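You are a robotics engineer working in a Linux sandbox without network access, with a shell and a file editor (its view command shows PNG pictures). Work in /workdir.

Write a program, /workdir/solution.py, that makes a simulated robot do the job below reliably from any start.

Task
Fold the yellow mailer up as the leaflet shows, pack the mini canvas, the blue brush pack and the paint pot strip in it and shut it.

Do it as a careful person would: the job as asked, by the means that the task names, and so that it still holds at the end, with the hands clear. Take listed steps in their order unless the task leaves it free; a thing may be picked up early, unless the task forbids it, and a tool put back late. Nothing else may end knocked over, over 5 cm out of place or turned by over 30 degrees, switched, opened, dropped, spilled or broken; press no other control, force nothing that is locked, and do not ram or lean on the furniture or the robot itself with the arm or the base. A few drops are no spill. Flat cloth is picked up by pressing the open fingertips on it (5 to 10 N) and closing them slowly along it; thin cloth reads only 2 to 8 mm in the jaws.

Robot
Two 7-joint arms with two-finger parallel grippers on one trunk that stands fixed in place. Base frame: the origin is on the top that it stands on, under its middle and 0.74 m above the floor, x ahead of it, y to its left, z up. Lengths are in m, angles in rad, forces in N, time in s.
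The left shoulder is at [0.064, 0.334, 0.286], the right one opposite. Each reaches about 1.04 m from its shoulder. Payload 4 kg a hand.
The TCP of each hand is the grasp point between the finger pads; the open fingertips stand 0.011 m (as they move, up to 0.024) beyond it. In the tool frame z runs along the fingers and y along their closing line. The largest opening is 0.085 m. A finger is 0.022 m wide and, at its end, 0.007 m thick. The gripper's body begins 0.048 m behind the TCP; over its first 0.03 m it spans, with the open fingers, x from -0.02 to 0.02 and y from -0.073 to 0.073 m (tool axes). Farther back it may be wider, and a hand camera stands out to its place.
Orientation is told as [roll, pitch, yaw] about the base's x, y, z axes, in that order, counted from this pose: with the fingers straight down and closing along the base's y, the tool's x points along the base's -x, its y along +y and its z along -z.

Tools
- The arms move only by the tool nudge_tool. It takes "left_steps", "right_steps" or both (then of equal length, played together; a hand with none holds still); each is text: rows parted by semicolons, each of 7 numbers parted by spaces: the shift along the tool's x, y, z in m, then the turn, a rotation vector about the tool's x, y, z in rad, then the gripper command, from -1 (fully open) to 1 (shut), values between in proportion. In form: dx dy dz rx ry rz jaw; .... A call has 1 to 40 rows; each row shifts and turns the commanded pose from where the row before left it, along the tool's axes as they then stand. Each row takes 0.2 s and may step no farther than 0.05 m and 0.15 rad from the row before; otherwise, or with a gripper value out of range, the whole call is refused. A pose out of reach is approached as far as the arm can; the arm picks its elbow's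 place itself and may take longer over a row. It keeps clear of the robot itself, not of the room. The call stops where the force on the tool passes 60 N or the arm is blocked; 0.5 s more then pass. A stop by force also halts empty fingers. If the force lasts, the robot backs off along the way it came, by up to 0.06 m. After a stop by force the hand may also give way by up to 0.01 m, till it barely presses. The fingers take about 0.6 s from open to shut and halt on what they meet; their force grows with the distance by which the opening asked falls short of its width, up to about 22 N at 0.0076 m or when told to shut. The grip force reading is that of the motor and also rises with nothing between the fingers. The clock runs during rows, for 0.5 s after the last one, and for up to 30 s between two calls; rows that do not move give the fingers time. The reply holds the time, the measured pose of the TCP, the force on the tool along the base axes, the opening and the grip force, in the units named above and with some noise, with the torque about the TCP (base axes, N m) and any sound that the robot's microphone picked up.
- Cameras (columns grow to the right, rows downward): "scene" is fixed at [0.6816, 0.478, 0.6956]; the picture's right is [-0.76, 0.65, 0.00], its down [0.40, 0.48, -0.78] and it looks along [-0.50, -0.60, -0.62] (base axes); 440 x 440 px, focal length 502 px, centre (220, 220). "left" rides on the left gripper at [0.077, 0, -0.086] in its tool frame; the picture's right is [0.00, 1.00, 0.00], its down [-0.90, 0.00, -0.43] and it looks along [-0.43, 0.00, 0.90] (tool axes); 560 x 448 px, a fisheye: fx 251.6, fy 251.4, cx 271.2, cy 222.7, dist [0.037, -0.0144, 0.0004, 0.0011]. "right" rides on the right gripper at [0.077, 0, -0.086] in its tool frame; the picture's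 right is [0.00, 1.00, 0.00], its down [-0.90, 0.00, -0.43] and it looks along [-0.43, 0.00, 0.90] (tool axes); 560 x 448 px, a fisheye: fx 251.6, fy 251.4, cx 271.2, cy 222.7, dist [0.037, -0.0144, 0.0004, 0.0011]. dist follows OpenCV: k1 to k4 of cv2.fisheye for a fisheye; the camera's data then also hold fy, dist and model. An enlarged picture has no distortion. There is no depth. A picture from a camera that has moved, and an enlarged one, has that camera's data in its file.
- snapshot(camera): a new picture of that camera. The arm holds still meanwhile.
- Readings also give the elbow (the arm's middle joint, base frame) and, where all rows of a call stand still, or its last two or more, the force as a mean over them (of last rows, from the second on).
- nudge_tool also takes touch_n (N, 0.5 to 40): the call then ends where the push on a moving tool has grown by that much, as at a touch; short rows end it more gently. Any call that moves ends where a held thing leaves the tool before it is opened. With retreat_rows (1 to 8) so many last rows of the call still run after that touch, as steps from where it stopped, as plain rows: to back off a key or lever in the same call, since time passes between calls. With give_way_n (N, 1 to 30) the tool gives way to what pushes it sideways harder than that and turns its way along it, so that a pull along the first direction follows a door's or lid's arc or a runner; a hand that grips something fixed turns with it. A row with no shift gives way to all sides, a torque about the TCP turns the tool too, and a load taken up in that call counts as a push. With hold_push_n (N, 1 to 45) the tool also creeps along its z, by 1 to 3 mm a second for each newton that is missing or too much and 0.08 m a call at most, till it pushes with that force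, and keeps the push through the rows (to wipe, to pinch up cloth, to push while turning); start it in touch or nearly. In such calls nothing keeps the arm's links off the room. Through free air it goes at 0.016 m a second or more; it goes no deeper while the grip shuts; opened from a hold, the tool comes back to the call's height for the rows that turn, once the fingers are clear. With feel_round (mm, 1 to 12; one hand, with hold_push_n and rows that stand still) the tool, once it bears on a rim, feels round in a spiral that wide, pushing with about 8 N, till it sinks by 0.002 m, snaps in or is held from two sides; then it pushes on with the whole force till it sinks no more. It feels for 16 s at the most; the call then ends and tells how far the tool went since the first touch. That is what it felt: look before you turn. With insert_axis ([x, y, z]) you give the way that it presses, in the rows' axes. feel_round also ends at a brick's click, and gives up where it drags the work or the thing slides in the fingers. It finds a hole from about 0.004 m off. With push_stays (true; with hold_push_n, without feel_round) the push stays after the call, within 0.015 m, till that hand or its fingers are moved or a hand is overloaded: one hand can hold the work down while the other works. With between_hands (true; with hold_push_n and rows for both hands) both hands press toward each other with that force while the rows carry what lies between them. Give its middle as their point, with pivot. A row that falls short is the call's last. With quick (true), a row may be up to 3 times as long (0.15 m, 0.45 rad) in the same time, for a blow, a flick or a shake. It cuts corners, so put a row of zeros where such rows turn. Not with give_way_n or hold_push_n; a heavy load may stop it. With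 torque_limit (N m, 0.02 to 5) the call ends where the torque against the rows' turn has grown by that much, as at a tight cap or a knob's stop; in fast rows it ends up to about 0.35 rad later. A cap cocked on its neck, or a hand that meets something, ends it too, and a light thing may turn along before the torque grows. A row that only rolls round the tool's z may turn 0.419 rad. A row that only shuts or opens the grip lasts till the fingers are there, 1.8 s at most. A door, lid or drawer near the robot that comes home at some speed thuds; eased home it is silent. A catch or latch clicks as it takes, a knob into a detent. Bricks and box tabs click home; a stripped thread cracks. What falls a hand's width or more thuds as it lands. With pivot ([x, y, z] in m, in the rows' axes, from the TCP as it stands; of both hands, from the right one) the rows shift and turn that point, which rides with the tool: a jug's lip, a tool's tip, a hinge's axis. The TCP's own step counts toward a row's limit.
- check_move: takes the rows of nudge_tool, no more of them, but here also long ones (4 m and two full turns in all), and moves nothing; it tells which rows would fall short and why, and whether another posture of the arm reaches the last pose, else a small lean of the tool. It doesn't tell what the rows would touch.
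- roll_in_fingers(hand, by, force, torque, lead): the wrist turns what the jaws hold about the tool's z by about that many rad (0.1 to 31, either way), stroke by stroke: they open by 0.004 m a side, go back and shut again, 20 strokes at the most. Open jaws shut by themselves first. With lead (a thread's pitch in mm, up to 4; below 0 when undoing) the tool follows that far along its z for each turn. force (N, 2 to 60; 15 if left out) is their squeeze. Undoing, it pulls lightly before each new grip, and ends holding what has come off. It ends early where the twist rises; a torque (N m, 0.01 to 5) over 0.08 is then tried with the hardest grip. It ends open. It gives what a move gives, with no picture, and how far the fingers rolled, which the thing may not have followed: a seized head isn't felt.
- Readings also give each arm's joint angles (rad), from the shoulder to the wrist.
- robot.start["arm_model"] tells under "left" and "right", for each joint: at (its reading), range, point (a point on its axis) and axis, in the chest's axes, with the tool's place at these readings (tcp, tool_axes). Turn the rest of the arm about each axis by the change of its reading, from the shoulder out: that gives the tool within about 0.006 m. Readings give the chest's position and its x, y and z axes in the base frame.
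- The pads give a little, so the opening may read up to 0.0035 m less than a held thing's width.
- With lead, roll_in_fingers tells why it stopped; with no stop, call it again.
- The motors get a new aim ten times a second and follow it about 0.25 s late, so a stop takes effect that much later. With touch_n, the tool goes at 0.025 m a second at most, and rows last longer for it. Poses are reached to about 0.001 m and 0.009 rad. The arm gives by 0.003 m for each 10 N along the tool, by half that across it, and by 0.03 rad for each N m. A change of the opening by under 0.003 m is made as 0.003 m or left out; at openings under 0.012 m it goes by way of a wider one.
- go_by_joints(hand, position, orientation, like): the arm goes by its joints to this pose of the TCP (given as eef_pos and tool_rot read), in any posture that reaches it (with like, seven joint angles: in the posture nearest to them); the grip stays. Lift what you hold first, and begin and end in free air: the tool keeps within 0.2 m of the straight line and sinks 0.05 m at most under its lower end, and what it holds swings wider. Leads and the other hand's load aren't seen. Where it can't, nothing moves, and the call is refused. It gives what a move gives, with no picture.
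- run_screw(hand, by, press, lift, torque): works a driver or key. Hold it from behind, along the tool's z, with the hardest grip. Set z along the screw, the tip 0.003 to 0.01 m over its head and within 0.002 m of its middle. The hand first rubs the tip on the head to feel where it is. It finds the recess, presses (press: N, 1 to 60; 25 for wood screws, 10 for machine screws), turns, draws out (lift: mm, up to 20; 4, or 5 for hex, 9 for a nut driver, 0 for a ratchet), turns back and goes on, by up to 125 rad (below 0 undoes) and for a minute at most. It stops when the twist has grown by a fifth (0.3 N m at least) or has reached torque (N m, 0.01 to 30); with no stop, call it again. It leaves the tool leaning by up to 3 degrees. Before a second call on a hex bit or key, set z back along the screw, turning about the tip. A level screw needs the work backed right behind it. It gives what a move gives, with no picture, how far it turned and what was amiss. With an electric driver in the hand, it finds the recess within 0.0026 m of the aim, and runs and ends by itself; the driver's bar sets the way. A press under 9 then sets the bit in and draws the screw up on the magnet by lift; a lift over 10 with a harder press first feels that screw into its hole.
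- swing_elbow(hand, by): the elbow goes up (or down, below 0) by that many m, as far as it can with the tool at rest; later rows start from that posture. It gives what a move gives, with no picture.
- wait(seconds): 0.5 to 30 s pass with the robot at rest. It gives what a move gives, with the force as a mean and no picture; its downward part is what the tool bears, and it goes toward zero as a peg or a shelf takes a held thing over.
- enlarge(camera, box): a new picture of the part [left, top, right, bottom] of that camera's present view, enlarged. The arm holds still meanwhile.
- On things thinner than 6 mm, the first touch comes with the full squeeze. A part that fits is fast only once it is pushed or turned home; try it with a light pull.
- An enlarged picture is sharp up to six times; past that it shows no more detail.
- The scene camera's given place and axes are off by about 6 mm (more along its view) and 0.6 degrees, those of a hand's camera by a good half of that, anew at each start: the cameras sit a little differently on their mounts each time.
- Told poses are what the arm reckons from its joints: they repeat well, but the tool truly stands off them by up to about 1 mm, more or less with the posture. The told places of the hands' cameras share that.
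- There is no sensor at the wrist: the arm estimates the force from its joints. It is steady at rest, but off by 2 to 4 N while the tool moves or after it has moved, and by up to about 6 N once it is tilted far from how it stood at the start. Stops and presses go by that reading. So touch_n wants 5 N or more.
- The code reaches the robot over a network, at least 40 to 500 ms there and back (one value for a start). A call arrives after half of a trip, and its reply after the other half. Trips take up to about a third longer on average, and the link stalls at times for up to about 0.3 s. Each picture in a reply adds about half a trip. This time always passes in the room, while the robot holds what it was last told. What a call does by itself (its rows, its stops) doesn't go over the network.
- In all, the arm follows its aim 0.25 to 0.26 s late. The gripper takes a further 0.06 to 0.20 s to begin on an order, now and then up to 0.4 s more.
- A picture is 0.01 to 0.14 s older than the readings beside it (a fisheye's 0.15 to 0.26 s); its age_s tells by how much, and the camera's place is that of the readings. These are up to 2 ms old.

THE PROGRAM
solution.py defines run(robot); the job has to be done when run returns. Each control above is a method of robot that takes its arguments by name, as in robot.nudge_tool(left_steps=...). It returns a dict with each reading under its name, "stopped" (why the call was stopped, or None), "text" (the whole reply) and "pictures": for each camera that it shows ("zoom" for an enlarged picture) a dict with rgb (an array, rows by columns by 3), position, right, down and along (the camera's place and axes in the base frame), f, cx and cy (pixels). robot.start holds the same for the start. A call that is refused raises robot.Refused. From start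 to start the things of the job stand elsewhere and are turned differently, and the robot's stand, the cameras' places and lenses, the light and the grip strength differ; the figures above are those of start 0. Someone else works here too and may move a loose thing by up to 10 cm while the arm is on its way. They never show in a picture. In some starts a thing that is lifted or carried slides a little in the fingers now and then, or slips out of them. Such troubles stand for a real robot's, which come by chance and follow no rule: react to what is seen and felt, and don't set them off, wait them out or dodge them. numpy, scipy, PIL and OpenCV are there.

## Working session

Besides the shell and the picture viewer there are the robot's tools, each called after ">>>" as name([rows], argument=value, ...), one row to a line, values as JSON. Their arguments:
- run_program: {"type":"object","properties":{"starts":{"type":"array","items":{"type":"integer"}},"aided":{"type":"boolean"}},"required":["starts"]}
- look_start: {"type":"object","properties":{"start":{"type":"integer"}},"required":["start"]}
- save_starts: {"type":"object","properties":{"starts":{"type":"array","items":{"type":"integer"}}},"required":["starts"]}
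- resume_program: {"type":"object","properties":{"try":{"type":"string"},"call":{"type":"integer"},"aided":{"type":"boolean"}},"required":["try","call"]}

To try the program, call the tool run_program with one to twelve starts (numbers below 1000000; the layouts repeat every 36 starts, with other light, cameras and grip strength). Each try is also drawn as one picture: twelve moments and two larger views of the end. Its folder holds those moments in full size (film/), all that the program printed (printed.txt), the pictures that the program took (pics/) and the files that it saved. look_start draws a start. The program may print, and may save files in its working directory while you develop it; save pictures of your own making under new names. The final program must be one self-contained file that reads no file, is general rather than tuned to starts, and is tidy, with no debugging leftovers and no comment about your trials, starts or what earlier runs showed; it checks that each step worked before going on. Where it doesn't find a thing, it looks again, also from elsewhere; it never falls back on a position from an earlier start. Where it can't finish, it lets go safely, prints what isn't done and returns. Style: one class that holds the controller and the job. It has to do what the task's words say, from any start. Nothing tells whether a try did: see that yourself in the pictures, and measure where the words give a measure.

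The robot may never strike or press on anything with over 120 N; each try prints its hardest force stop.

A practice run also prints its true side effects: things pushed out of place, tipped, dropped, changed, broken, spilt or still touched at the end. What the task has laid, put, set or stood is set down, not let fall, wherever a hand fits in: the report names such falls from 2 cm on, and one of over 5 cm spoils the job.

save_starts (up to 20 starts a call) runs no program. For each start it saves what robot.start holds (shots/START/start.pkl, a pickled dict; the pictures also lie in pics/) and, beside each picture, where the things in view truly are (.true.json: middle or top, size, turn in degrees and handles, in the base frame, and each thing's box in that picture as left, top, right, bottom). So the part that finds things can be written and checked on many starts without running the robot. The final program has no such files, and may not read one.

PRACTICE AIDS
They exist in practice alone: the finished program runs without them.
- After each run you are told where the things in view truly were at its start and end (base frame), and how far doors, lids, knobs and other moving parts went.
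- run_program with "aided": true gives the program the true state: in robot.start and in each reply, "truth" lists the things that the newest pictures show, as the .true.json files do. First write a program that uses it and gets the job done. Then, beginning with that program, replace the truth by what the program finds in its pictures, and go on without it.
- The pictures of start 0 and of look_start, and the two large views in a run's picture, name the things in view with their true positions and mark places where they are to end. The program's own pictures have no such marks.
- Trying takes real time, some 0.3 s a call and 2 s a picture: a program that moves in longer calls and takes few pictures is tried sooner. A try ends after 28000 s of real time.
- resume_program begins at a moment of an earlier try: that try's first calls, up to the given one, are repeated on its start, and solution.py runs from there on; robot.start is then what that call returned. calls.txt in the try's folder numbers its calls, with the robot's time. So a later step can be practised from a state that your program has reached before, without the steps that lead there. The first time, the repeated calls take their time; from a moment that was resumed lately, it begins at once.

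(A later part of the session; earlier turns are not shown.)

```bash
cd /workdir; wc -l dev/job.py; sed -n 1,420p dev/job.py
```

```text
1337 dev/job.py
"""Folds the yellow mailer, packs the three art things in it and shuts it.

The mailer's frame has its origin under the middle of the floor, y toward the lid and x along the front wall.
A pose is (TCP position, tool axes, opening); a place on the table is (x, y, yaw).
"""
import contextlib
import itertools
import re

import cv2
import numpy as np
from scipy.optimize import least_squares
from scipy.spatial import cKDTree
from scipy.spatial.transform import Rotation

DEG = np.pi / 180
EX, EY, EZ = np.eye(3)
OPEN = 0.085
UPPER_ARM = 0.42
FOREARM = 0.315
WRIST = 0.31
REACH = 0.72
FINGER = 0.011
HALF = 0.0015
LOW = 0.07
HIGH = 0.32
GIVE = 0.0005
CELL = 0.005
HAND = {1: 'left', -1: 'right'}
SIDE = {'left': 1, 'right': -1}
SHOULDER = {'left': np.array([0.064, 0.334, 0.286]), 'right': np.array([0.064, -0.334, 0.286])}
RECTANGLE = np.array([[1, 1], [-1, 1], [-1, -1], [1, -1]])
PILLARS = np.array([[0, 0], [0.062, 0.334], [0.062, -0.334]])
LID_CREASE = np.array([0, 0.0653, 0.0764])
ITEMS = {'mini canvas': (0.080, 0.054, 0.016),
         'blue brush pack': (0.140, 0.034, 0.016),
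         'paint pot strip': (0.143, 0.027, 0.018)}
# Where the left hand looks over the table from, mirrored for the right one: x, y and the yaw in degrees.
STATIONS = [(0.35, 0.52, 0), (0.36, 0.17, 0), (0.30, -0.04, -90), (0.27, -0.04, -160)]
# The table, the card and the brush pack as grounds for an item: colour, and how many mm of it show round the item.
GROUNDS = [((80, 92, 106), 9), ((140, 105, 35), 9), ((40, 55, 85), 1)]
# The way of the fingertip that rolls a side wall: x and z in mm, the hand's lean in degrees, the opening in mm.
ROLL = [(190, 90, 45, 83), (158, 120, 45, 83), (124, 132, 45, 83), (88, 134, 45, 83), (64, 127, 45, 83),
        (50, 115, 45, 83), (38, 93, 32, 82), (36.5, 66, 15, 73), (44, 46.5, 0, 62), (53.4, 34, 0, 52.6),
        (61.5, 27, 0, 44.5), (68, 25, 0, 38), (75, 24, 0, 31), (82, 24, 0, 24), (89, 25, 0, 17), (95, 26, 0, 10),
        (105, 27, 0, 0)]
# Balls that fill the hand: x and y from the fingertips' middle, height over them, radius.
HULL = np.array([(0, 0.05, 0.055, 0.024), (0, -0.05, 0.055, 0.024), (0, 0.05, 0.09, 0.026), (0, -0.05, 0.09, 0.026),
                 (0.077, 0, 0.105, 0.032), (0.07, 0, 0.16, 0.04), (-0.035, 0, 0.12, 0.032), (0, 0, 0.15, 0.048),
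                 (0, 0, 0.22, 0.048), (0, 0, 0.29, 0.052)])


# ---- geometry ----

def turn(vector):
    return Rotation.from_rotvec(vector).as_matrix()


def wrap(angle):
    return (angle + np.pi) % (2 * np.pi) - np.pi


def first(row):
    return row[0]


def unit(vector):
    return np.asarray(vector, float) / np.linalg.norm(vector)


def tilted(a, b, degrees):
    """The direction a, swung by so many degrees toward b."""
    return np.asarray(a) * np.cos(degrees * DEG) + np.asarray(b) * np.sin(degrees * DEG)


def tool_axes(along, camera):
    z = unit(along)
    x = unit(camera - z * (z @ camera))
    return np.column_stack([x, np.cross(z, x), z])


def tip_reach(width):
    """How far the fingertips stand beyond the TCP at this opening."""
    return np.sqrt(0.0575 ** 2 - (width / 2 - 0.0057) ** 2) - 0.033


def placed(place, points):
    """Points of a thing's own frame in the base frame."""
    return np.asarray(points) @ turn(EZ * place[2]).T + [place[0], place[1], 0]


def moved(pose, old, new):
    """The pose carried along with a thing that goes from one place to another."""
    return placed([*new[:2], new[2] - old[2]], pose[0] - [*old[:2], 0]), turn(EZ * (new[2] - old[2])) @ pose[1], pose[2]


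def raised(pose, height):
    return (np.array([*pose[0][:2], max(height, pose[0][2])]), *pose[1:])


def grid(centre, half, step):
    x, y = (np.arange(-(h // step), h // step + 1) * step for h in np.broadcast_to(half, 2))
    return np.stack(np.meshgrid(centre[0] + x, centre[1] + y, indexing='ij'), -1)


def lifted(cells, height):
    return np.concatenate([cells, np.full((*cells.shape[:-1], 1), height)], -1)


def blank():
    """The mailer's panels, each with its parent, a point of its crease, the crease's axis and points of its rim."""
    def whole(half):
        return half + [(-x, y) for x, y in half[::-1]]

    front = [(0, -127.5), (8, -130.5), (11, -138.5), (99.8, -138.5), (99.8, -64)]
    ear = [(99.8, 67), (159.4, 67), (159.4, 120.5), (133, 134.5), (99.8, 137)]
    inner = [(185.1, -61.5), (258, -58), (260, -34), (258, -15), (258, 15), (260, 34), (258, 58), (185.1, 61.5)]
    wing = [(92, 143), (112, 147), (130, 159), (144.5, 175), (158, 195), (158, 234), (92, 257)]
    panels = {
        'floor': (None, (0, 0), (0, 0), whole([(103.4, -64), (103.4, 64)])),
        'front': ('floor', (0, -64), (0, -1), whole(front)),
        'back': ('floor', (0, 64), (0, 1), whole([(99.8, 64), (99.8, 138.9)])),
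        'lid': ('back', (0, 138.9), (0, 1), whole([(92, 138.9), (92, 263.6)])),
        'tuck': ('lid', (0, 263.6), (0, 1), whole([(87.4, 263.6), (87.4, 312), (81.5, 326.5), (67, 332)]))}
    for side in HAND:
        for name, parent, crease, rim in (
                ('front ear', 'front', 99.8, [(x, -y) for x, y in ear]),
                ('back ear', 'back', 99.8, ear),
                ('outer', 'floor', 103.4, [(103.4, -65.5), (178.3, -65.5), (178.3, 65.5), (103.4, 65.5)]),
                ('top', ('outer', side), 178.3, [(178.3, -65.5), (185.1, -65.5), (185.1, 65.5), (178.3, 65.5)]),
                ('inner', ('top', side), 185.1, inner),
                ('wing', 'lid', 92, wing)):
            panels[name, side] = (parent, (side * crease, 0), (side, 0), [(side * x, y) for x, y in rim])
    for name, (parent, crease, out, corners) in panels.items():
        corners = lifted(np.array(corners) / 1000, 0)
        rim = np.vstack([np.linspace(a, b, int(np.linalg.norm(b - a) / 0.007) + 2)
                         for a, b in zip(corners, np.roll(corners, -1, 0)) if np.any(a != b)])
        panels[name] = (parent, np.array([*crease, 0]) / 1000, np.cross([*out, 0], EZ), rim)
    return panels


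PANELS = blank()


def rims(place, angles, eye=EZ):
    """The rim of each panel, on the face that is turned to the eye."""
    frames, result = {None: (turn(EZ * place[2]), np.array([*place[:2], HALF]))}, []
    folds = turn([panel[2] * angles[name] * DEG for name, panel in PANELS.items()])
    for fold, (name, (parent, crease, _, rim)) in zip(folds, PANELS.items()):
        axes, origin = frames[parent]
        axes, origin = frames[name] = axes @ fold, origin + axes @ (crease - fold @ crease)
        result.append(origin + (rim + EZ * np.copysign(HALF, (eye - origin) @ axes[:, 2])) @ axes.T)
    return result


def spots(place, angles, shares):
    """Points spread over the panels, at these shares of the way from their middles to their rims."""
    return np.vstack([rim.mean(0) + share * (rim[::5] - rim.mean(0))
                      for rim in rims(place, angles) for share in shares])


# ---- pictures ----

def project(picture, points, mount):
    """Where these points show in the picture; mount is the camera's shift and turn from its told pose."""
    axes = np.column_stack([picture['right'], picture['down'], picture['along']])
    seen = ((points - picture['position']) @ axes - mount[:3]) @ turn(mount[3:])
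    off = np.hypot(seen[..., 0], seen[..., 1]) + 1e-9
    angle = np.arctan2(off, seen[..., 2])
    if 'dist' in picture:
        radius = angle * np.polyval([*picture['dist'][::-1], 1], np.minimum(angle, 1.4) ** 2)
    else:
        radius = np.tan(np.minimum(angle, 1.4))
    focal = [picture['f'], picture.get('fy', picture['f'])]
    return seen[..., :2] * (radius / off)[..., None] * focal + [picture['cx'] - 0.5, picture['cy'] - 0.5]


def sample(image, pixels):
    return cv2.remap(image, pixels.astype(np.float32), None, cv2.INTER_LINEAR)


def hues(rgb):
    """Warmth, green tint and brightness, on a scale on which the light only adds a constant."""
    return np.log(rgb + 4) @ np.float32([[1, -0.6, 0], [0, 1.2, 0.8], [-1, -0.6, 0]])


def classify(picture):
    """Adds to a picture how yellow each pixel is, and which pixels show card, the blue table or something pale."""
    rgb = cv2.GaussianBlur(np.asarray(picture['rgb'], np.float32), (0, 0), 0.8)
    warmth, tint, _ = hues(rgb).transpose(2, 0, 1)
    card = (warmth > 0.6) & (tint > 0.27)
    plain = (abs(tint) < 0.12) & (rgb[..., 2] > 56)
    table = plain & (abs(warmth + 0.2) < 0.35)
    table &= warmth < np.percentile(np.r_[warmth[table], 0], 25) + 0.22
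    pale = plain & ~table & (abs(warmth - 0.2) < 0.45) & (rgb[..., 1] > np.median(np.r_[rgb[table][:, 1], 100]))
    return dict(picture, colour=rgb, tone=rgb @ np.float32([0.5, 0.5, -1]),
                card=np.float32(card), table=np.float32(table), pale=np.float32(pale))


def outlines(picture, place, angles, mount):
    parts = rims(place, angles, picture['position'])
    return np.split(project(picture, np.vstack(parts), mount), np.cumsum([len(part) for part in parts[:-1]]))


def filled(shape, polygons):
    mask = np.zeros(shape, np.uint8)
    for polygon in polygons:
        cv2.fillPoly(mask, [np.int32(np.round(polygon * 8))], 1, shift=3)
    return mask


def card_edges(picture, polygons, reach):
    """Seeks card against table across the expected silhouette: at which rim points, their normals, and the edge."""
    points = np.vstack(polygons)
    before, after = (np.vstack([np.roll(polygon, k, 0) for polygon in polygons]) - points for k in (1, -1))
    normals = (before - after)[:, ::-1] * [1, -1]
    normals /= np.linalg.norm(normals, axis=1, keepdims=True) + 1e-9
    across = points[:, None] + normals[:, None] * np.array([-6, -2.5, 2.5, 6])[:, None]
    covered = sample(filled(picture['tone'].shape, polygons), across).astype(int)
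    outer = (abs(covered @ [1, 1, -1, -1]) == 2) & (np.sum(before * after, 1) < -1)
    normals *= (covered[:, 1] - covered[:, 2])[:, None]
    steps = np.arange(-reach - 3, reach + 4)
    lines = points[:, None] + normals[:, None] * steps[:, None]
    card, table = sample(picture['card'], lines), sample(cv2.dilate(picture['table'], np.ones((5, 5))), lines)
    drop = -np.gradient(sample(picture['tone'], lines), axis=1)
    fits = (card[:, :-6] > 0.9) & (card[:, 6:] < 0.1) & (table[:, 6:] > 0.9)
    fits &= drop[:, 3:-3] >= np.maximum(drop[:, 2:-4], drop[:, 4:-2])
    score = fits * drop[:, 3:-3] / (1 + abs(steps[3:-3]) / reach)
    found = np.flatnonzero(outer & (score.max(1) > 4))
    best = score[found].argmax(1) + 3
    a, b, c = (drop[found, best + k] for k in (-1, 0, 1))
    offset = steps[best] + (c - a) / (2 * (2 * b - a - c) + 1e-6)
    return found, normals[found], points[found] + normals[found] * offset[:, None]


def pattern(name, x, y, base):
    """The colours of an item's top and of what it lies on at this height, at these places of its own frame (mm)."""
    ground, margin = GROUNDS[np.searchsorted([0.001, 0.03], base)]
    rgb = np.zeros((*x.shape, 3), np.float32) + np.float32(ground)
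    length, width, _ = np.array(ITEMS[name]) * 500
    top = (abs(x) < length) & (abs(y) < width)
    if name == 'mini canvas':
        rgb[top] = 235, 230, 215
        rgb[np.hypot(abs(x) - 14, (y + 4) / 1.3) < 9] = 235, 205, 105
        rgb[np.hypot(np.minimum(abs(x - 2), abs(abs(x + 1) - 27)), (y - 12) / 1.6) < 4.5] = 115, 120, 85
    elif name == 'blue brush pack':
        rgb[top] = 50, 88, 145
        rgb[(abs(x + 36) < 27) & (abs(y) < 10) | (abs(x - 32) < 31) & (abs(y) < 5)] = 115, 128, 160
    else:
        for k, colour in enumerate(((230, 205, 80), (92, 122, 178), (105, 145, 82), (225, 152, 148), (228, 228, 215))):
            rgb[np.hypot(x - 29 * (k - 2), y) < width] = colour
    return rgb, (abs(x) < length + margin) & (abs(y) < width + margin)


def match(name, view, cells, yaws, base):
    """The best likeness of an item in a view from above, and its place."""
    def soft(rgb):
        return hues(cv2.GaussianBlur(rgb, (0, 0), max(0.0025 / step, 0.85)))

    step, best = cells[1, 0, 0] - cells[0, 0, 0], (0, np.zeros(3))
    view, own = soft(view), grid((0, 0), ITEMS[name][0] / 2 + 0.012, step)
    for yaw in yaws:
        rgb, mask = pattern(name, *(own @ turn(EZ * yaw)[:2, :2] * 1000).transpose(2, 0, 1), base)
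        score = cv2.matchTemplate(view, soft(rgb), cv2.TM_CCOEFF_NORMED, mask=np.float32(mask))
        score[~(abs(score) <= 1)] = 0
        row, column = np.unravel_index(score.argmax(), score.shape)
        if score[row, column] > best[0]:
            best = score[row, column], np.r_[cells[row + len(own) // 2, column + len(own) // 2], yaw]
    return best


class Packer:
    def __init__(self, robot):
        self.robot = robot
        self.state = robot.start
        self.aim = {hand: self.pose(hand) for hand in SIDE}
        self.clicks = 0
        self.mounts = dict.fromkeys(('left', 'right', 'scene'), np.zeros(6))
        self.place = np.array([0.25, 0.0, 0.0])
        self.angles = dict.fromkeys(PANELS, 0.0)
        self.slack = {}
        self.items = {}
        self.missed = []
        self.cells = grid((0.27, 0), (0.45, 0.95), CELL)
        self.free = self.tall = self.zone = np.zeros(self.cells.shape[:2], bool)
        self.stands = np.zeros((0, 2))
        self.wall = 0.56
        self.edge = self.sites = self.dock = None
        self.stack = 0.0

    # ---- arms ----

    def call(self, name, **arguments):
        reply = getattr(self.robot, name)(**arguments)
        if 'left_eef_pos' in reply:
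            self.state = reply
        self.clicks += sum(line.count('click') for line in reply['text'].splitlines() if line.startswith('heard'))
        return reply

    def pose(self, hand):
        axes = Rotation.from_euler('xyz', self.state[hand + '_tool_rot']).as_matrix() @ np.diag([-1., 1, -1])
        return np.array(self.state[hand + '_eef_pos']), axes, min(self.state[hand + '_gripper_width'], OPEN)

    def resync(self, hand):
        self.aim[hand] = self.pose(hand)[:2] + self.aim[hand][2:]

    @staticmethod
    def divide(start, way, step):
        """The way in pieces that are short enough for one row each."""
        poses = [start]
        for q, to, width in way:
            p, axes, _ = poses[-1]
            spin = Rotation.from_matrix(axes.T @ to).as_rotvec()
            n = max(1, int(np.ceil(max(np.linalg.norm(q - p) / step, np.linalg.norm(spin) / 0.14))))
            poses += [(p + (q - p) * k / n, axes @ turn(spin * k / n), width) for k in range(1, n + 1)]
        return poses[1:]

    @staticmethod
    def rows(poses):
        return ';'.join('%.6f %.6f %.6f %.6f %.6f %.6f %.3f' % (
            *(axes.T @ (q - p)), *Rotation.from_matrix(axes.T @ to).as_rotvec(), 1 - 2 * width / OPEN)
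            for (p, axes, _), (q, to, width) in zip(poses, poses[1:]))

    def move(self, hand, way, step=0.045, **options):
        """Takes the hand through these poses, or with touch_n up to a touch; tells whether it touched."""
        way = self.divide(self.aim[hand], way, step)
        while way:
            part, way = way[:40], way[40:]
            reply = self.call('nudge_tool', **{hand + '_steps': self.rows([self.aim[hand]] + part)}, **options)
            self.aim[hand], stop = part[-1], reply['stopped']
            if not stop and 'out of reach' not in reply['text']:
                continue
            self.resync(hand)
            if not stop:
                if np.linalg.norm(self.aim[hand][0] - part[-1][0]) > 0.008:
                    raise RuntimeError('the %s hand fell short' % hand)
                way = self.divide(self.aim[hand], way, 0.045)
            elif 'left the tool' in stop:
                row = re.search(r'row (\d+)', stop)
                way = self.divide(self.aim[hand], part[int(row.group(1)) - 1 if row else -1:] + way, 0.045)
            elif 'touch_n' in options:
                return True
            else:
                raise RuntimeError('the %s hand was %s' % (hand, stop))
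        return False

    def shift(self, hand, by, **options):
        p, axes, width = self.aim[hand]
        return self.move(hand, [(p + by, axes, width)], **options)

    def grip(self, hand, width):
        self.move(hand, [(*self.aim[hand][:2], width)])

    @staticmethod
    def polar(hand, pose):
        """The wrist's distance and bearing from the shoulder, the height, the yaw from that bearing, the lean."""
        p, axes, _ = pose
        wrist = p - WRIST * axes[:, 2] - SHOULDER[hand]
        bearing = np.arctan2(wrist[1], wrist[0])
        lean = np.cross(-EZ, axes[:, 2])
        lean *= np.arccos(np.clip(-axes[2, 2], -1, 1)) / (np.linalg.norm(lean) + 1e-12)
        x = turn(-lean) @ axes[:, 0]
        return np.array([np.hypot(*wrist[:2]), bearing, p[2], wrap(np.arctan2(x[1], x[0]) - bearing), *lean[:2]])

    def swing(self, hand, start, end, bulge=0.0):
        """A way that takes the wrist round its shoulder and never turns it through its stop.

        It keeps off the wall and the other shoulder, and does not come down beside a thing that stands on the table.
        """
        a, b = self.polar(hand, start), self.polar(hand, end)
        wound = -SIDE[hand] * sum(self.state[hand + '_joint angles'][4::2])
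        a[3] = wound + wrap(a[3] - wound)
        n = int(max(abs(bulge) / 0.015, *np.abs(b - a) / [0.04, 0.08, 0.04, 0.12, 0.12, 0.12])) + 1
        way = []
        for share in np.arange(1, n) / n:
            radius, bearing, height, yaw, *lean = a + share * (b - a)
            radius = np.clip(radius + bulge * np.sin(share * np.pi), min(radius, 0.28), max(radius, 0.66))
            axes = turn([*lean, 0]) @ tool_axes(-EZ, tilted(EX, EY, (yaw + bearing) / DEG))
            p = SHOULDER[hand] + radius * tilted(EX, EY, bearing / DEG) + WRIST * axes[:, 2]
            away = (p - SHOULDER[HAND[-SIDE[hand]]]) * [1, 1, 0]
            p += unit(away) * max(0, 0.16 - np.linalg.norm(away))
            p[0] = min(p[0], 0.5, self.wall - 0.145)
            room = np.linalg.norm(self.stands - p[:2], axis=1).min(initial=1)
            p[2] = np.clip(HIGH + 0.1 - room, height, max(a[2], b[2]))
            way.append((p, axes, end[2]))
        return self.divide(start, way + [end], 0.045)

    def rise(self, hand, height):
        """Takes the hand straight up to this height, or as high as the arm reaches there."""
        p, axes, _ = self.aim[hand]
        wrist = p - WRIST * axes[:, 2] - SHOULDER[hand]
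        height = min(height, p[2] - wrist[2] + np.sqrt(max(0, REACH ** 2 - wrist[:2] @ wrist[:2])))
        if self.pose(hand)[0][2] < height - 0.003:
            self.move(hand, [raised(self.aim[hand], height)])
        self.resync(hand)

    def descent(self, hand, pose, over):
        """The way across at the height `over` and down to the pose, slowly at the end."""
        way = self.swing(hand, self.aim[hand], raised(pose, over))
        if pose[0][2] < over:
            way += [raised(pose, min(pose[0][2] + gap, over)) for gap in (0.03, 0.02, 0.01, 0)]
        return way

    def travel(self, hand, pose, over):
        self.rise(hand, over)
        self.move(hand, self.descent(hand, pose, over))

    def reaches(self, hand, way):
        way = self.divide(self.aim[hand], way, 0.046)
        way = [self.aim[hand]] + way[::-(len(way) // 40 + 1)][::-1]
        return 'every row is in reach' in self.call('check_move', **{hand + '_steps': self.rows(way)})['text']

    def raise_elbow(self, hand):
        """Brings the elbow back over the line from the shoulder to the wrist where it has drifted off."""
        bearing = self.polar(hand, self.aim[hand])[1]
        if abs((self.state[hand + '_elbow'] - SHOULDER[hand]) @ tilted(EY, -EX, bearing / DEG)) > 0.06:
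            self.call('swing_elbow', hand=hand, by=0.3)

    def unwind(self, hand):
        """Gives the arm its plain posture again where the upper arm is twisted or the wrist flipped; for free air."""
```

```bash
cd /workdir; sed -n 420,880p dev/job.py
```

```text
        """Gives the arm its plain posture again where the upper arm is twisted or the wrist flipped; for free air."""
        self.raise_elbow(hand)
        joints = self.state[hand + '_joint angles']
        if abs(joints[2]) > 0.4 or joints[5] < 0:
            _, bearing, _, yaw, *_ = self.polar(hand, self.aim[hand])
            with contextlib.suppress(self.robot.Refused):
                self.call('go_by_joints', hand=hand, position=self.state[hand + '_eef_pos'],
                          orientation=self.state[hand + '_tool_rot'],
                          like=[-SIDE[hand] * bearing, 0.2, 0, 1.55, 0, 1.4, -SIDE[hand] * yaw])
            self.resync(hand)

    def hover(self, hand, x, y, height=HIGH, yaw=0):
        """Brings the open hand upright over this point, its camera on the side given by yaw."""
        pose = np.array([x, y, height]), tool_axes(-EZ, tilted(EX, EY, yaw)), OPEN
        if np.linalg.norm(self.aim[hand][0] - pose[0]) + np.linalg.norm(self.aim[hand][1] - pose[1]) > 0.03:
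            self.rise(hand, height)
            flipped = self.state[hand + '_joint angles'][5] < 0
            if flipped and not self.reaches(hand, self.descent(hand, pose, height)):
                self.unwind(hand)
            self.travel(hand, pose, height)
            self.unwind(hand)

    def park(self, hand):
        self.hover(hand, 0.35, SIDE[hand] * 0.52)

    def withdraw(self, hand):
        """Takes the hand up and aside, to where its camera still sees the mailer."""
        self.hover(hand, 0.38, self.place[1] + SIDE[hand] * 0.3)

    def both(self, action):
        """Does this with both hands, first with the one that is farther over on the other's side."""
        for hand in sorted(SIDE, key=lambda hand: SIDE[hand] * self.aim[hand][0][1]):
            action(hand)

    def press(self, hand, force):
        """Presses straight down and keeps pressing till the hand is moved again."""
        self.call('nudge_tool', **{hand + '_steps': self.rows([self.aim[hand]] * 9)},
                  hold_push_n=force, push_stays=True, insert_axis=list(-self.aim[hand][1][2]))
        p, axes, width = self.aim[hand]
        self.aim[hand] = np.r_[p[:2], self.pose(hand)[0][2] - force * GIVE], axes, width

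    def at(self, tips, along, camera, width=0.0):
        """The pose with the middle of the fingertips at this point; all in the mailer's frame."""
        axes = turn(EZ * self.place[2]) @ tool_axes(along, np.asarray(camera, float))
        return placed(self.place, tips) - tip_reach(width) * axes[:, 2], axes, width

    def approach(self, hand, pose, over=0.20):
        """Goes above a pose on the mailer, looks again and comes down to it."""
        before = self.place
        self.travel(hand, raised(pose, over), over)
        self.raise_elbow(hand)
        self.locate()
        self.travel(hand, moved(pose, before, self.place), over)

    # ---- seeing the mailer ----

    def snapshot(self, camera):
        if camera != 'scene':
            return classify(dict(self.call('snapshot', camera=camera)['pictures'][camera], camera=camera))
        whole = self.robot.start['pictures']['scene']
        pixels = project(whole, spots(self.place, self.angles, [1.8]), self.mounts[camera])
        corners = np.clip([pixels.min(0) - 10, pixels.max(0) + 10], 0, whole['rgb'].shape[1::-1])
        reply = self.call('enlarge', camera=camera, box=[int(value) for value in corners.flat])
        return classify(dict(reply['pictures']['zoom'], camera=camera))

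    def shown(self, pictures, layer, points):
        return np.array([sample(picture[layer], project(picture, points, self.mounts[picture['camera']]))
                         for picture in pictures])

    def search(self, pictures, half, yaws):
        """Puts the model where it covers the most card and the least table."""
        for step in (0.03, 0.01):
            own, centres = spots(np.zeros(3), self.angles, [0.8]), grid(self.place, half, step).reshape(-1, 2)
            scores = []
            for yaw in self.place[2] + yaws:
                points = placed([0, 0, yaw], own) + lifted(centres, 0)[:, None]
                card, table = (self.shown(pictures, layer, points) for layer in ('card', 'table'))
                scores.append((card - table).sum((0, 2)))
            k, centre = np.unravel_index(np.argmax(scores), np.shape(scores))
            self.place = np.r_[centres[centre], wrap(self.place[2] + yaws[k])]
            half, yaws = 0.035, np.arange(-9, 10, 3) * DEG

    def fit(self, pictures, cameras=()):
        """Moves the model, and these cameras, till its silhouette lies on the edges in the pictures."""
        scale = np.r_[0.03, 0.03, 0.15, list(self.slack.values()), np.tile([0.004] * 3 + [0.007] * 3, len(cameras))]

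        def model(change):
            shift, folds, mounts = np.split(change * scale, [3, 3 + len(self.slack)])
            angles = {name: self.angles[name] + by for name, by in zip(self.slack, folds)}
            mounts = {name: self.mounts[name] + by for name, by in zip(cameras, mounts.reshape(-1, 6))}
            return self.place + shift, {**self.angles, **angles}, {**self.mounts, **mounts}

        def polygons(change):
            place, angles, mounts = model(change)
            return [outlines(picture, place, angles, mounts[picture['camera']]) for picture in pictures]

        def residuals(change):
            miss = np.concatenate([np.sum((np.vstack(shape)[found] - edge) * normals, 1)
                                   for shape, (found, normals, edge) in zip(polygons(change), edges)])
            return np.r_[miss / np.sqrt(1 + (4 * miss / reach) ** 2) / 2, change]

        change = np.zeros(len(scale))
        for reach in (40, 32, 16, 8, 4) if cameras else (16, 8, 4):
            edges = [card_edges(picture, shape, reach) for picture, shape in zip(pictures, polygons(change))]
            change = least_squares(residuals, change, max_nfev=6, x_scale='jac').x
        self.place, self.angles, self.mounts = model(change)
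        return sum(len(found) for found, _, _ in edges)

    def mismatch(self, pictures, angles):
        """How many pixels show card outside the model's silhouette or table inside it."""
        total = 0
        for picture in pictures:
            polygons = outlines(picture, self.place, angles, self.mounts[picture['camera']])
            total += np.where(filled(picture['tone'].shape, polygons), picture['table'], picture['card']).sum()
        return total

    def locate(self, loose=True):
        """Fits the model to new pictures of all cameras; a loose mailer that is not there is sought round about."""
        for wide in (False, True):
            pictures = [self.snapshot(camera) for camera in self.mounts]
            points = spots(self.place, self.angles, [0.8])[None]
            table, card = (self.shown(pictures, layer, points).sum() for layer in ('table', 'card'))
            if wide or loose and table > 0.15 * card:
                self.search(pictures, 0.3 if wide else 0.13, np.arange(-48, 49, 12) * DEG)
            if self.fit(pictures) >= 25 or not loose:
                return pictures
        raise RuntimeError('the mailer is not in sight')

    def expect(self, angles, slack=5):
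        self.angles = {**self.angles, **angles}
        self.slack.update(dict.fromkeys(angles, slack))

    def measure(self, name, expected):
        """The angle at which this panel is seen; the expected one where the pictures allow it."""
        self.expect({name: expected})
        pictures = self.locate(loose=False)
        trials = np.r_[self.angles[name], np.arange(0, 121, 10)]
        costs = np.array([self.mismatch(pictures, {**self.angles, name: angle}) for angle in trials])
        if costs[0] > costs.min() + np.clip(0.08 * np.ptp(costs), 100, 300):
            self.expect({name: trials[costs.argmin()]})
            self.fit(pictures)
        return self.angles[name]

    # ---- seeing the table and the items ----

    def find(self, name, picture, centre, half, base=0.0):
        """How surely and where an item is seen within `half` of the centre, lying at this height; 1 is sure enough."""
        def seek(cells, yaws):
            points = lifted(cv2.resize(cells, None, fx=2, fy=2), base + ITEMS[name][2])
            view = self.shown([picture], 'colour', points)[0]
            if faint:
                card, table = (self.shown([picture], layer, points)[0] > 0 for layer in ('card', 'table'))
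                view[card] = np.median(view[table], 0) if table.any() else 0
            return match(name, cv2.resize(view, cells.shape[1::-1], interpolation=cv2.INTER_AREA), cells, yaws, base)

        faint = name == 'blue brush pack' and not base  # blue on blue, which card in the view would outshine
        likeness, place = seek(grid(centre, np.add(half, 0.085), CELL), np.arange(0, 360, 10) * DEG)
        if likeness < 0.4:
            return 0, place
        likeness, place = seek(grid(place, ITEMS[name][0] / 2 + 0.022, 0.0015), place[2] + np.arange(-9, 10, 1.5) * DEG)
        return likeness / (0.58 if faint else 0.7), place

    def views(self, stations):
        pictures = []
        for side, hand in HAND.items():
            for x, y, yaw in stations:
                self.hover(hand, x, side * y, yaw=side * yaw)
                pictures.append(self.snapshot(hand))
            self.park(hand)
        return pictures

    def find_item(self, name, pictures):
        """Looks for an item on the table or the flat card: round its last place if it has one, else everywhere."""
        def region(picture):
            return (self.items[name], 0.12) if name in self.items else ((0.25, picture['position'][1]), 0.35)

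        sure, place = max((self.find(name, picture, *region(picture), base)
                           for picture in pictures for base in (0, 2 * HALF)), key=first)
        if sure > 1:
            self.items[name] = place

    def pixels(self, points):
        return ((points[:, :2] - self.cells[0, 0]) / CELL)[:, ::-1]

    def footprint(self, polygons, margin=0.0):
        mask = filled(self.free.shape, [self.pixels(polygon) for polygon in polygons])
        return cv2.distanceTransform(1 - mask, cv2.DIST_L2, 5) * CELL <= margin

    @staticmethod
    def corners(name, place):
        return placed(place, lifted(RECTANGLE * ITEMS[name][:2] / 2, 0))

    def map_table(self, pictures):
        """Notes where the table is bare, where tall things stand on it, where it ends and whether a wall is there."""
        points = lifted(self.cells, 0)
        table, card, pale = (self.shown(pictures, layer, points).max(0) > 0.5 for layer in ('table', 'card', 'pale'))
        things = rims(self.place, self.angles) + [self.corners(*item) for item in self.items.items()]
        covered = self.footprint(things, 0.025)
        self.free = cv2.morphologyEx(np.uint8(table | covered), cv2.MORPH_CLOSE, np.ones((3, 3))) > 0
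        middle, floor = abs(self.cells[0, :, 1]) < 0.4, ~(table | card | pale | covered)
        ahead = (self.cells[:, 0, 0] > 0.3) & (table[:, middle].sum(1) <= floor[:, middle].sum(1) + 3)
        self.edge = self.cells[np.argmax(ahead) if ahead.any() else -1, 0, 0] - CELL / 2
        self.free &= self.cells[..., 0] < self.edge
        other = (card | pale) & ~self.free & ~table & ~covered
        self.tall = cv2.morphologyEx(np.uint8(other), cv2.MORPH_OPEN, np.ones((9, 9))) > 0
        self.stands = self.cells[self.tall & (self.cells[..., 0] > 0.2) & (self.cells[..., 0] < self.edge - 0.03)]
        behind = abs(self.cells[:, 0, 0] - self.edge - 0.015) < 0.01
        self.wall = self.edge + 0.007 if self.tall[behind][:, middle].mean() > 0.4 else np.inf

    def survey(self):
        """Finds the flat mailer, sets the cameras right by its outline, finds the items and maps the table."""
        for hand in SIDE:
            self.rise(hand, HIGH)
        self.both(self.park)
        for aside in (0, 0.08):
            pictures = self.views([(x, y + aside, yaw) for x, y, yaw in STATIONS])
            self.search(pictures[1::2], (0.2, 0.45), np.arange(0, 360, 12) * DEG)
            if self.fit(pictures + [self.snapshot('scene')], list(self.mounts)) >= 300:
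                self.account(pictures[:2] + pictures[4:6])
                return self.map_table(pictures)
            self.mounts = dict.fromkeys(self.mounts, np.zeros(6))
        raise RuntimeError('the flat mailer was not found')

    # ---- folding ----

    def hold_floor(self, hand, x, y, camera, width=OPEN, force=20):
        self.approach(hand, self.at([x, y, 0.008], -EZ, camera, width))
        self.press(hand, force)

    def pinch(self, hand, pose):
        """Shuts the jaws at this pose; tells whether there is card between them."""
        self.move(hand, [pose] * 4)
        return self.pose(hand)[2] > 0.0015

    def crease(self, hand, name, action, least, expected=90):
        """Works a crease till it is seen to have taken."""
        for _ in range(4):
            try:
                action()
                guess = expected
            except RuntimeError as trouble:
                print('Trying the fold again: %s.' % trouble)
                guess = self.angles[name]
                self.grip(hand, max(self.aim[hand][2], 0.02))
            self.rise(hand, 0.20)
            if self.measure(name, guess) >= least:
                return
        raise RuntimeError('the fold %s does not stay' % (name,))

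    def flap_pose(self, hinge, out, length, angle, lean, sway=0, overlap=None, preload=None):
        """The shut fingers against a flap that has risen by this angle from the table."""
        if overlap is None:
            overlap = np.interp(angle, [25, 70], [0.003, 0.012])
        if preload is None:
            preload = np.interp(angle, [10, 60], [0.004, 0])
        flap, along, face = tilted(out, EZ, angle), tilted(-EZ, -out, lean), tilted(-out, EZ, lean)
        edge = hinge + flap * length + HALF * tilted(-EZ, out, angle)
        tips = edge + overlap * (along if angle + lean < 90 else -flap) + (preload - FINGER) * face
        return self.at(tips + EZ * 0.007 * abs(np.sin(sway * DEG)), tilted(along, EY, sway), -face)

    def lift_edge(self, hand, hinge, out, length, start, sway=0, extra=0.0):
        """Feels for the edge of a flap, pushes a fingertip against it and raises it by friction.

        The push goes deeper by `extra` where the arm is stretched out and gives more.
        """
        self.approach(hand, self.flap_pose(hinge, out, length, start, 0, sway, -0.008, -0.008))
        self.move(hand, [self.flap_pose(hinge, out, length, start, 0, sway, preload=-0.008),
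                         self.flap_pose(hinge, out, length, start, 0, sway)], step=0.004)
        nominal = self.flap_pose(hinge, out, length, start, 0, sway, preload=0)
        felt = (self.pose(hand)[0] - nominal[0]) @ turn(EZ * self.place[2]) @ out
        hinge = hinge + out * (np.clip(felt, -0.004, 0.002) - extra)
        self.move(hand, [self.flap_pose(hinge, out, length, a, 0, sway) for a in (start, 10, 20, 30, 40) if a >= start],
                  step=0.007)

    def overbend(self, hand, arc, seconds):
        self.move(hand, arc)
        self.call('wait', seconds=seconds)
        self.move(hand, arc[-2::-1][:7])

    def fold_front_wall(self):
        hinge, length, start = np.array([-0.022, -0.064, HALF]), 0.0745, self.angles['front']
        self.lift_edge('right', hinge, -EY, length, start, extra=0.0035)
        self.overbend('right', [self.flap_pose(hinge, -EY, length, a, np.interp(a, [50, 90, 140], [0, 12, 35]))
                                for a in (*range(50, 141, 10), 153) if a > start], 8)
        self.expect({('front ear', side): -12 for side in HAND})

    def fold_front_ear(self, side):
        """Takes the ear between the jaws from above and turns it about its crease."""
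        hand, start = HAND[side], self.angles['front ear', side]

        def on_ear(angle, width):
            lean = 90 - self.angles['front']
            up, ear = tilted(EZ, -EY, lean), tilted(side * EX, tilted(EY, EZ, lean), angle)
            return self.at([side * 0.0998, -0.064, HALF] + 0.046 * up + 0.044 * ear, -up, -ear, width)

        self.approach(hand, on_ear(start, 0.05))
        if not self.pinch(hand, on_ear(start, 0)):
            raise RuntimeError('the ear is not in the jaws')
        self.move(hand, [on_ear(start, 0.0045)] * 3)
        self.overbend(hand, [on_ear(a, 0.0045) for a in (*range(10, 151, 10), 158) if a > start], 5)
        self.move(hand, [on_ear(90, 0.025)] * 2)

    def fold_back_ear(self, side, hand, sway):
        hinge, length, start = np.array([side * 0.0998, 0.095, HALF]), 0.0591, self.angles['back ear', side]
        self.lift_edge(hand, hinge, side * EX, length, start, sway)
        self.overbend(hand, [self.flap_pose(hinge, side * EX, length, a, np.interp(a, [50, 110], [0, 30]), sway)
                             for a in range(50, 161, 10) if a > start], 1)
        self.move(hand, [self.flap_pose(hinge, side * EX, length, 75, 10, sway)])

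    def bend_side(self, side):
        """Lifts the side's free edge, gets under it and carries the whole side round the outer wall's crease."""
        hand, out = HAND[side], side * EX

        def under(angle, radius=0.118):
            lean = np.interp(angle, [22, 25, 70], [25, 30, 45])
            corner = 0.1034 * out + radius * tilted(out, EZ, angle)
            return self.at(corner + FINGER * tilted(out, -EZ, lean), tilted(-EZ, -out, lean), out)

        self.lift_edge(hand, np.array([side * 0.182, 0, HALF]), out, 0.076, 0)
        arc = [under(angle) for angle in np.linspace(25, 101, 12)]
        self.move(hand, [under(22, 0.126)] + arc, step=0.014)
        self.call('wait', seconds=2)
        self.move(hand, arc[-2::-1] + [under(25, 0.135)])
        self.expect({('top', side): 3, ('inner', side): 12}, 8)

    def raise_back_wall(self):
        """Pulls the wall up by the corner of its ear, which turns in the pinch, and keeps hold of it."""
        def on_ear(angle, width=0.0):
            along = tilted(-EZ, EY, angle / 6)
            corner = [0.0998, 0.064, HALF] + turn(EX * angle * DEG) @ [0, 0.052, 0.052]
            return self.at(corner + 0.006 * along, along, -EY, width)

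        def pull(start, end, lag, drag):
            """The mailer is dragged along a little and the wall lags behind; tells whether the wall stands."""
            self.move('left', [on_ear(angle) for angle in np.arange(end, start, -2)[::-1]])
            self.place = self.place + turn(EZ * self.place[2]) @ [0, -drag, -6 * drag]
            self.expect({'back': end - lag}, 4)
            self.locate(loose=False)
            p, _, width = self.pose('left')
            return width > 0.0015 and p[2] < on_ear(84)[0][2] and self.angles['back'] > 80

        self.expect({'lid': 0, 'tuck': 0, ('wing', 1): 0, ('wing', -1): 0}, 2)
        for _ in range(3):
            start = self.angles['back']
            self.approach('left', on_ear(start, 0.04))
            pulls = (start, 72, 13, 0.0065), (72, 93, 6, 0), (85, 95, 7, 0)
            if self.pinch('left', on_ear(start)) and any(pull(*values) for values in pulls):
                return
            self.grip('left', 0.04)
            self.rise('left', 0.20)
            self.measure('back', start)
        raise RuntimeError('the back wall did not come up')

    def roll_side(self, side):
        """One fingertip takes the inner wall over the ears and down, while the other comes to back the outer wall."""
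        hand, out = HAND[side], side * EX

        def jaws(x, z, lean, width):
            tips = x * out + z * EZ + width / 2 * tilted(out, -EZ, lean)
            return self.at(tips / 1000, tilted(-EZ, -out, lean), -EY, width / 1000)

        self.approach(hand, jaws(240, 88, 45, 83), 0.24)
        self.move(hand, [jaws(*knot) for knot in ROLL], step=0.012)
        for width in (0, 0.016):
            self.grip(hand, width)

    def lock_side(self, side):
        """Rolls a side up; the jaws bring its tabs over their slots, the palm presses them in and stays there."""
        hand, before = HAND[side], self.clicks
        for _ in range(2):
            self.roll_side(side)
            self.move(hand, [self.at([side * 0.1, 0, 0.01], -EZ, -EY, 0.016)], step=0.008)
            self.press(hand, 18)
            for light in (7, 10, 5, 12, 7):
                shut, parted = (*self.aim[hand][:2], 0), (*self.aim[hand][:2], 0.016)
                if self.clicks < before + 2:
                    self.move(hand, [shut] * 9, hold_push_n=light)
                    self.move(hand, [shut] * 6 + [parted] * 6, hold_push_n=28)
                if self.clicks >= before + 2:
                    self.expect({('outer', side): 90, ('top', side): 92, ('inner', side): 88,
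                                 ('front ear', side): 90, ('back ear', side): 90}, 0.5)
                    return self.press(hand, 28)
            self.grip(hand, 0.07)
        raise RuntimeError('the tabs of a side wall did not click home')

    def slide(self, hand, tips, camera, goal, via=()):
        """Slides the mailer to the goal by a pinch on a panel that stands upright."""
        for _ in range(4):
            if np.linalg.norm((self.place - goal) * [1, 1, 0.15]) < 0.012:
                return
            self.approach(hand, self.at(tips, -EZ, camera, 0.04))
            if self.pinch(hand, self.at(tips, -EZ, camera)):
                start, pose = self.place, self.aim[hand]
                places = np.vstack([*via, np.linspace(via[-1] if len(via) else start, goal, 6)[1:]])
                self.move(hand, [moved(pose, start, place) for place in places], step=0.02)
                self.place, via = np.array(goal), ()
            self.move(hand, [(*self.aim[hand][:2], 0.04)] * 2)
            self.rise(hand, 0.20)
            self.locate()
        raise RuntimeError('the mailer could not be slid to its place')

    def bring(self, goal):
        """Slides the mailer to the goal by its front wall."""
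        self.both(self.withdraw)
        self.locate()
        self.slide('right', [0, -0.0645, 0.04], -EX, goal)

    def fold_tray(self):
        walls, back, last = self.sites
        self.withdraw('right')
        self.hold_floor('left', 0.0, 0.042, turn(EZ * np.clip(np.pi / 2 - self.place[2], -0.25, 0.25)) @ EY)
        self.crease('right', 'front', self.fold_front_wall, 78, 86)
        self.withdraw('right')
        self.bring(walls)
        for side in (-1, 1):
            hand = HAND[side]
            self.withdraw(hand)
            self.hold_floor(HAND[-side], -side * 0.035, 0.038, -EY)
            self.crease(hand, ('front ear', side), lambda: self.fold_front_ear(side), 75)
            if self.angles['back ear', side] < 75:
                self.crease(hand, ('back ear', side), lambda: self.fold_back_ear(side, hand, 18), 75)
            self.crease(hand, ('outer', side), lambda: self.bend_side(side), 25, 45)
        self.withdraw('left')
        if back[1] > walls[1] + 0.01:
            self.bring(back)
        self.hold_floor('right', -0.025, -0.008, -EY, 0.055, 28)
        self.raise_back_wall()
        self.rise('right', 0.24)
        self.shift('left', turn(EZ * self.place[2]) @ [0, 0.015, -0.002], step=0.004)
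        self.place = np.r_[placed(self.place, [0, 0.01, 0])[:2], self.place[2]]
        self.lock_side(-1)
        self.grip('left', 0.03)
        self.rise('left', 0.24)
        if last[1] < back[1] - 0.01:
            self.slide('right', [-0.1, -0.005, 0.045], -EY, last)
            self.approach('right', self.at([-0.1, 0, 0.01], -EZ, -EY, 0.016))
            self.press('right', 28)
        self.lock_side(1)
        self.expect({'front': 89.2, 'back': 89.2}, 0.5)

    # ---- shutting ----

    @staticmethod
    def on_tuck(lid, tuck, x, depth):
        """A point of the tuck flap and the flap's direction, at these angles of the two creases."""
        flap = tilted(EZ, -EY, lid + tuck)
        return LID_CREASE + x * EX + 0.1247 * tilted(EZ, -EY, lid) + depth * flap, flap

    def tuck_pinch(self, side, lid, tuck, width=0.0):
        tips, flap = self.on_tuck(lid, tuck, side * 0.025, 0.035)
        return self.at(tips, -flap, side * EX, width)

    def hold_tuck(self, side, angles=(-1, 0)):
        self.approach(HAND[side], self.tuck_pinch(side, *angles, 0.06), HIGH)
        if not self.pinch(HAND[side], self.tuck_pinch(side, *angles)):
            raise RuntimeError('the lid is not in the jaws')

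    def fold_wing(self, side):
        """One finger sweeps the wing round, then the jaws squeeze it against the lid."""
        hand, out = HAND[side], side * EX
```

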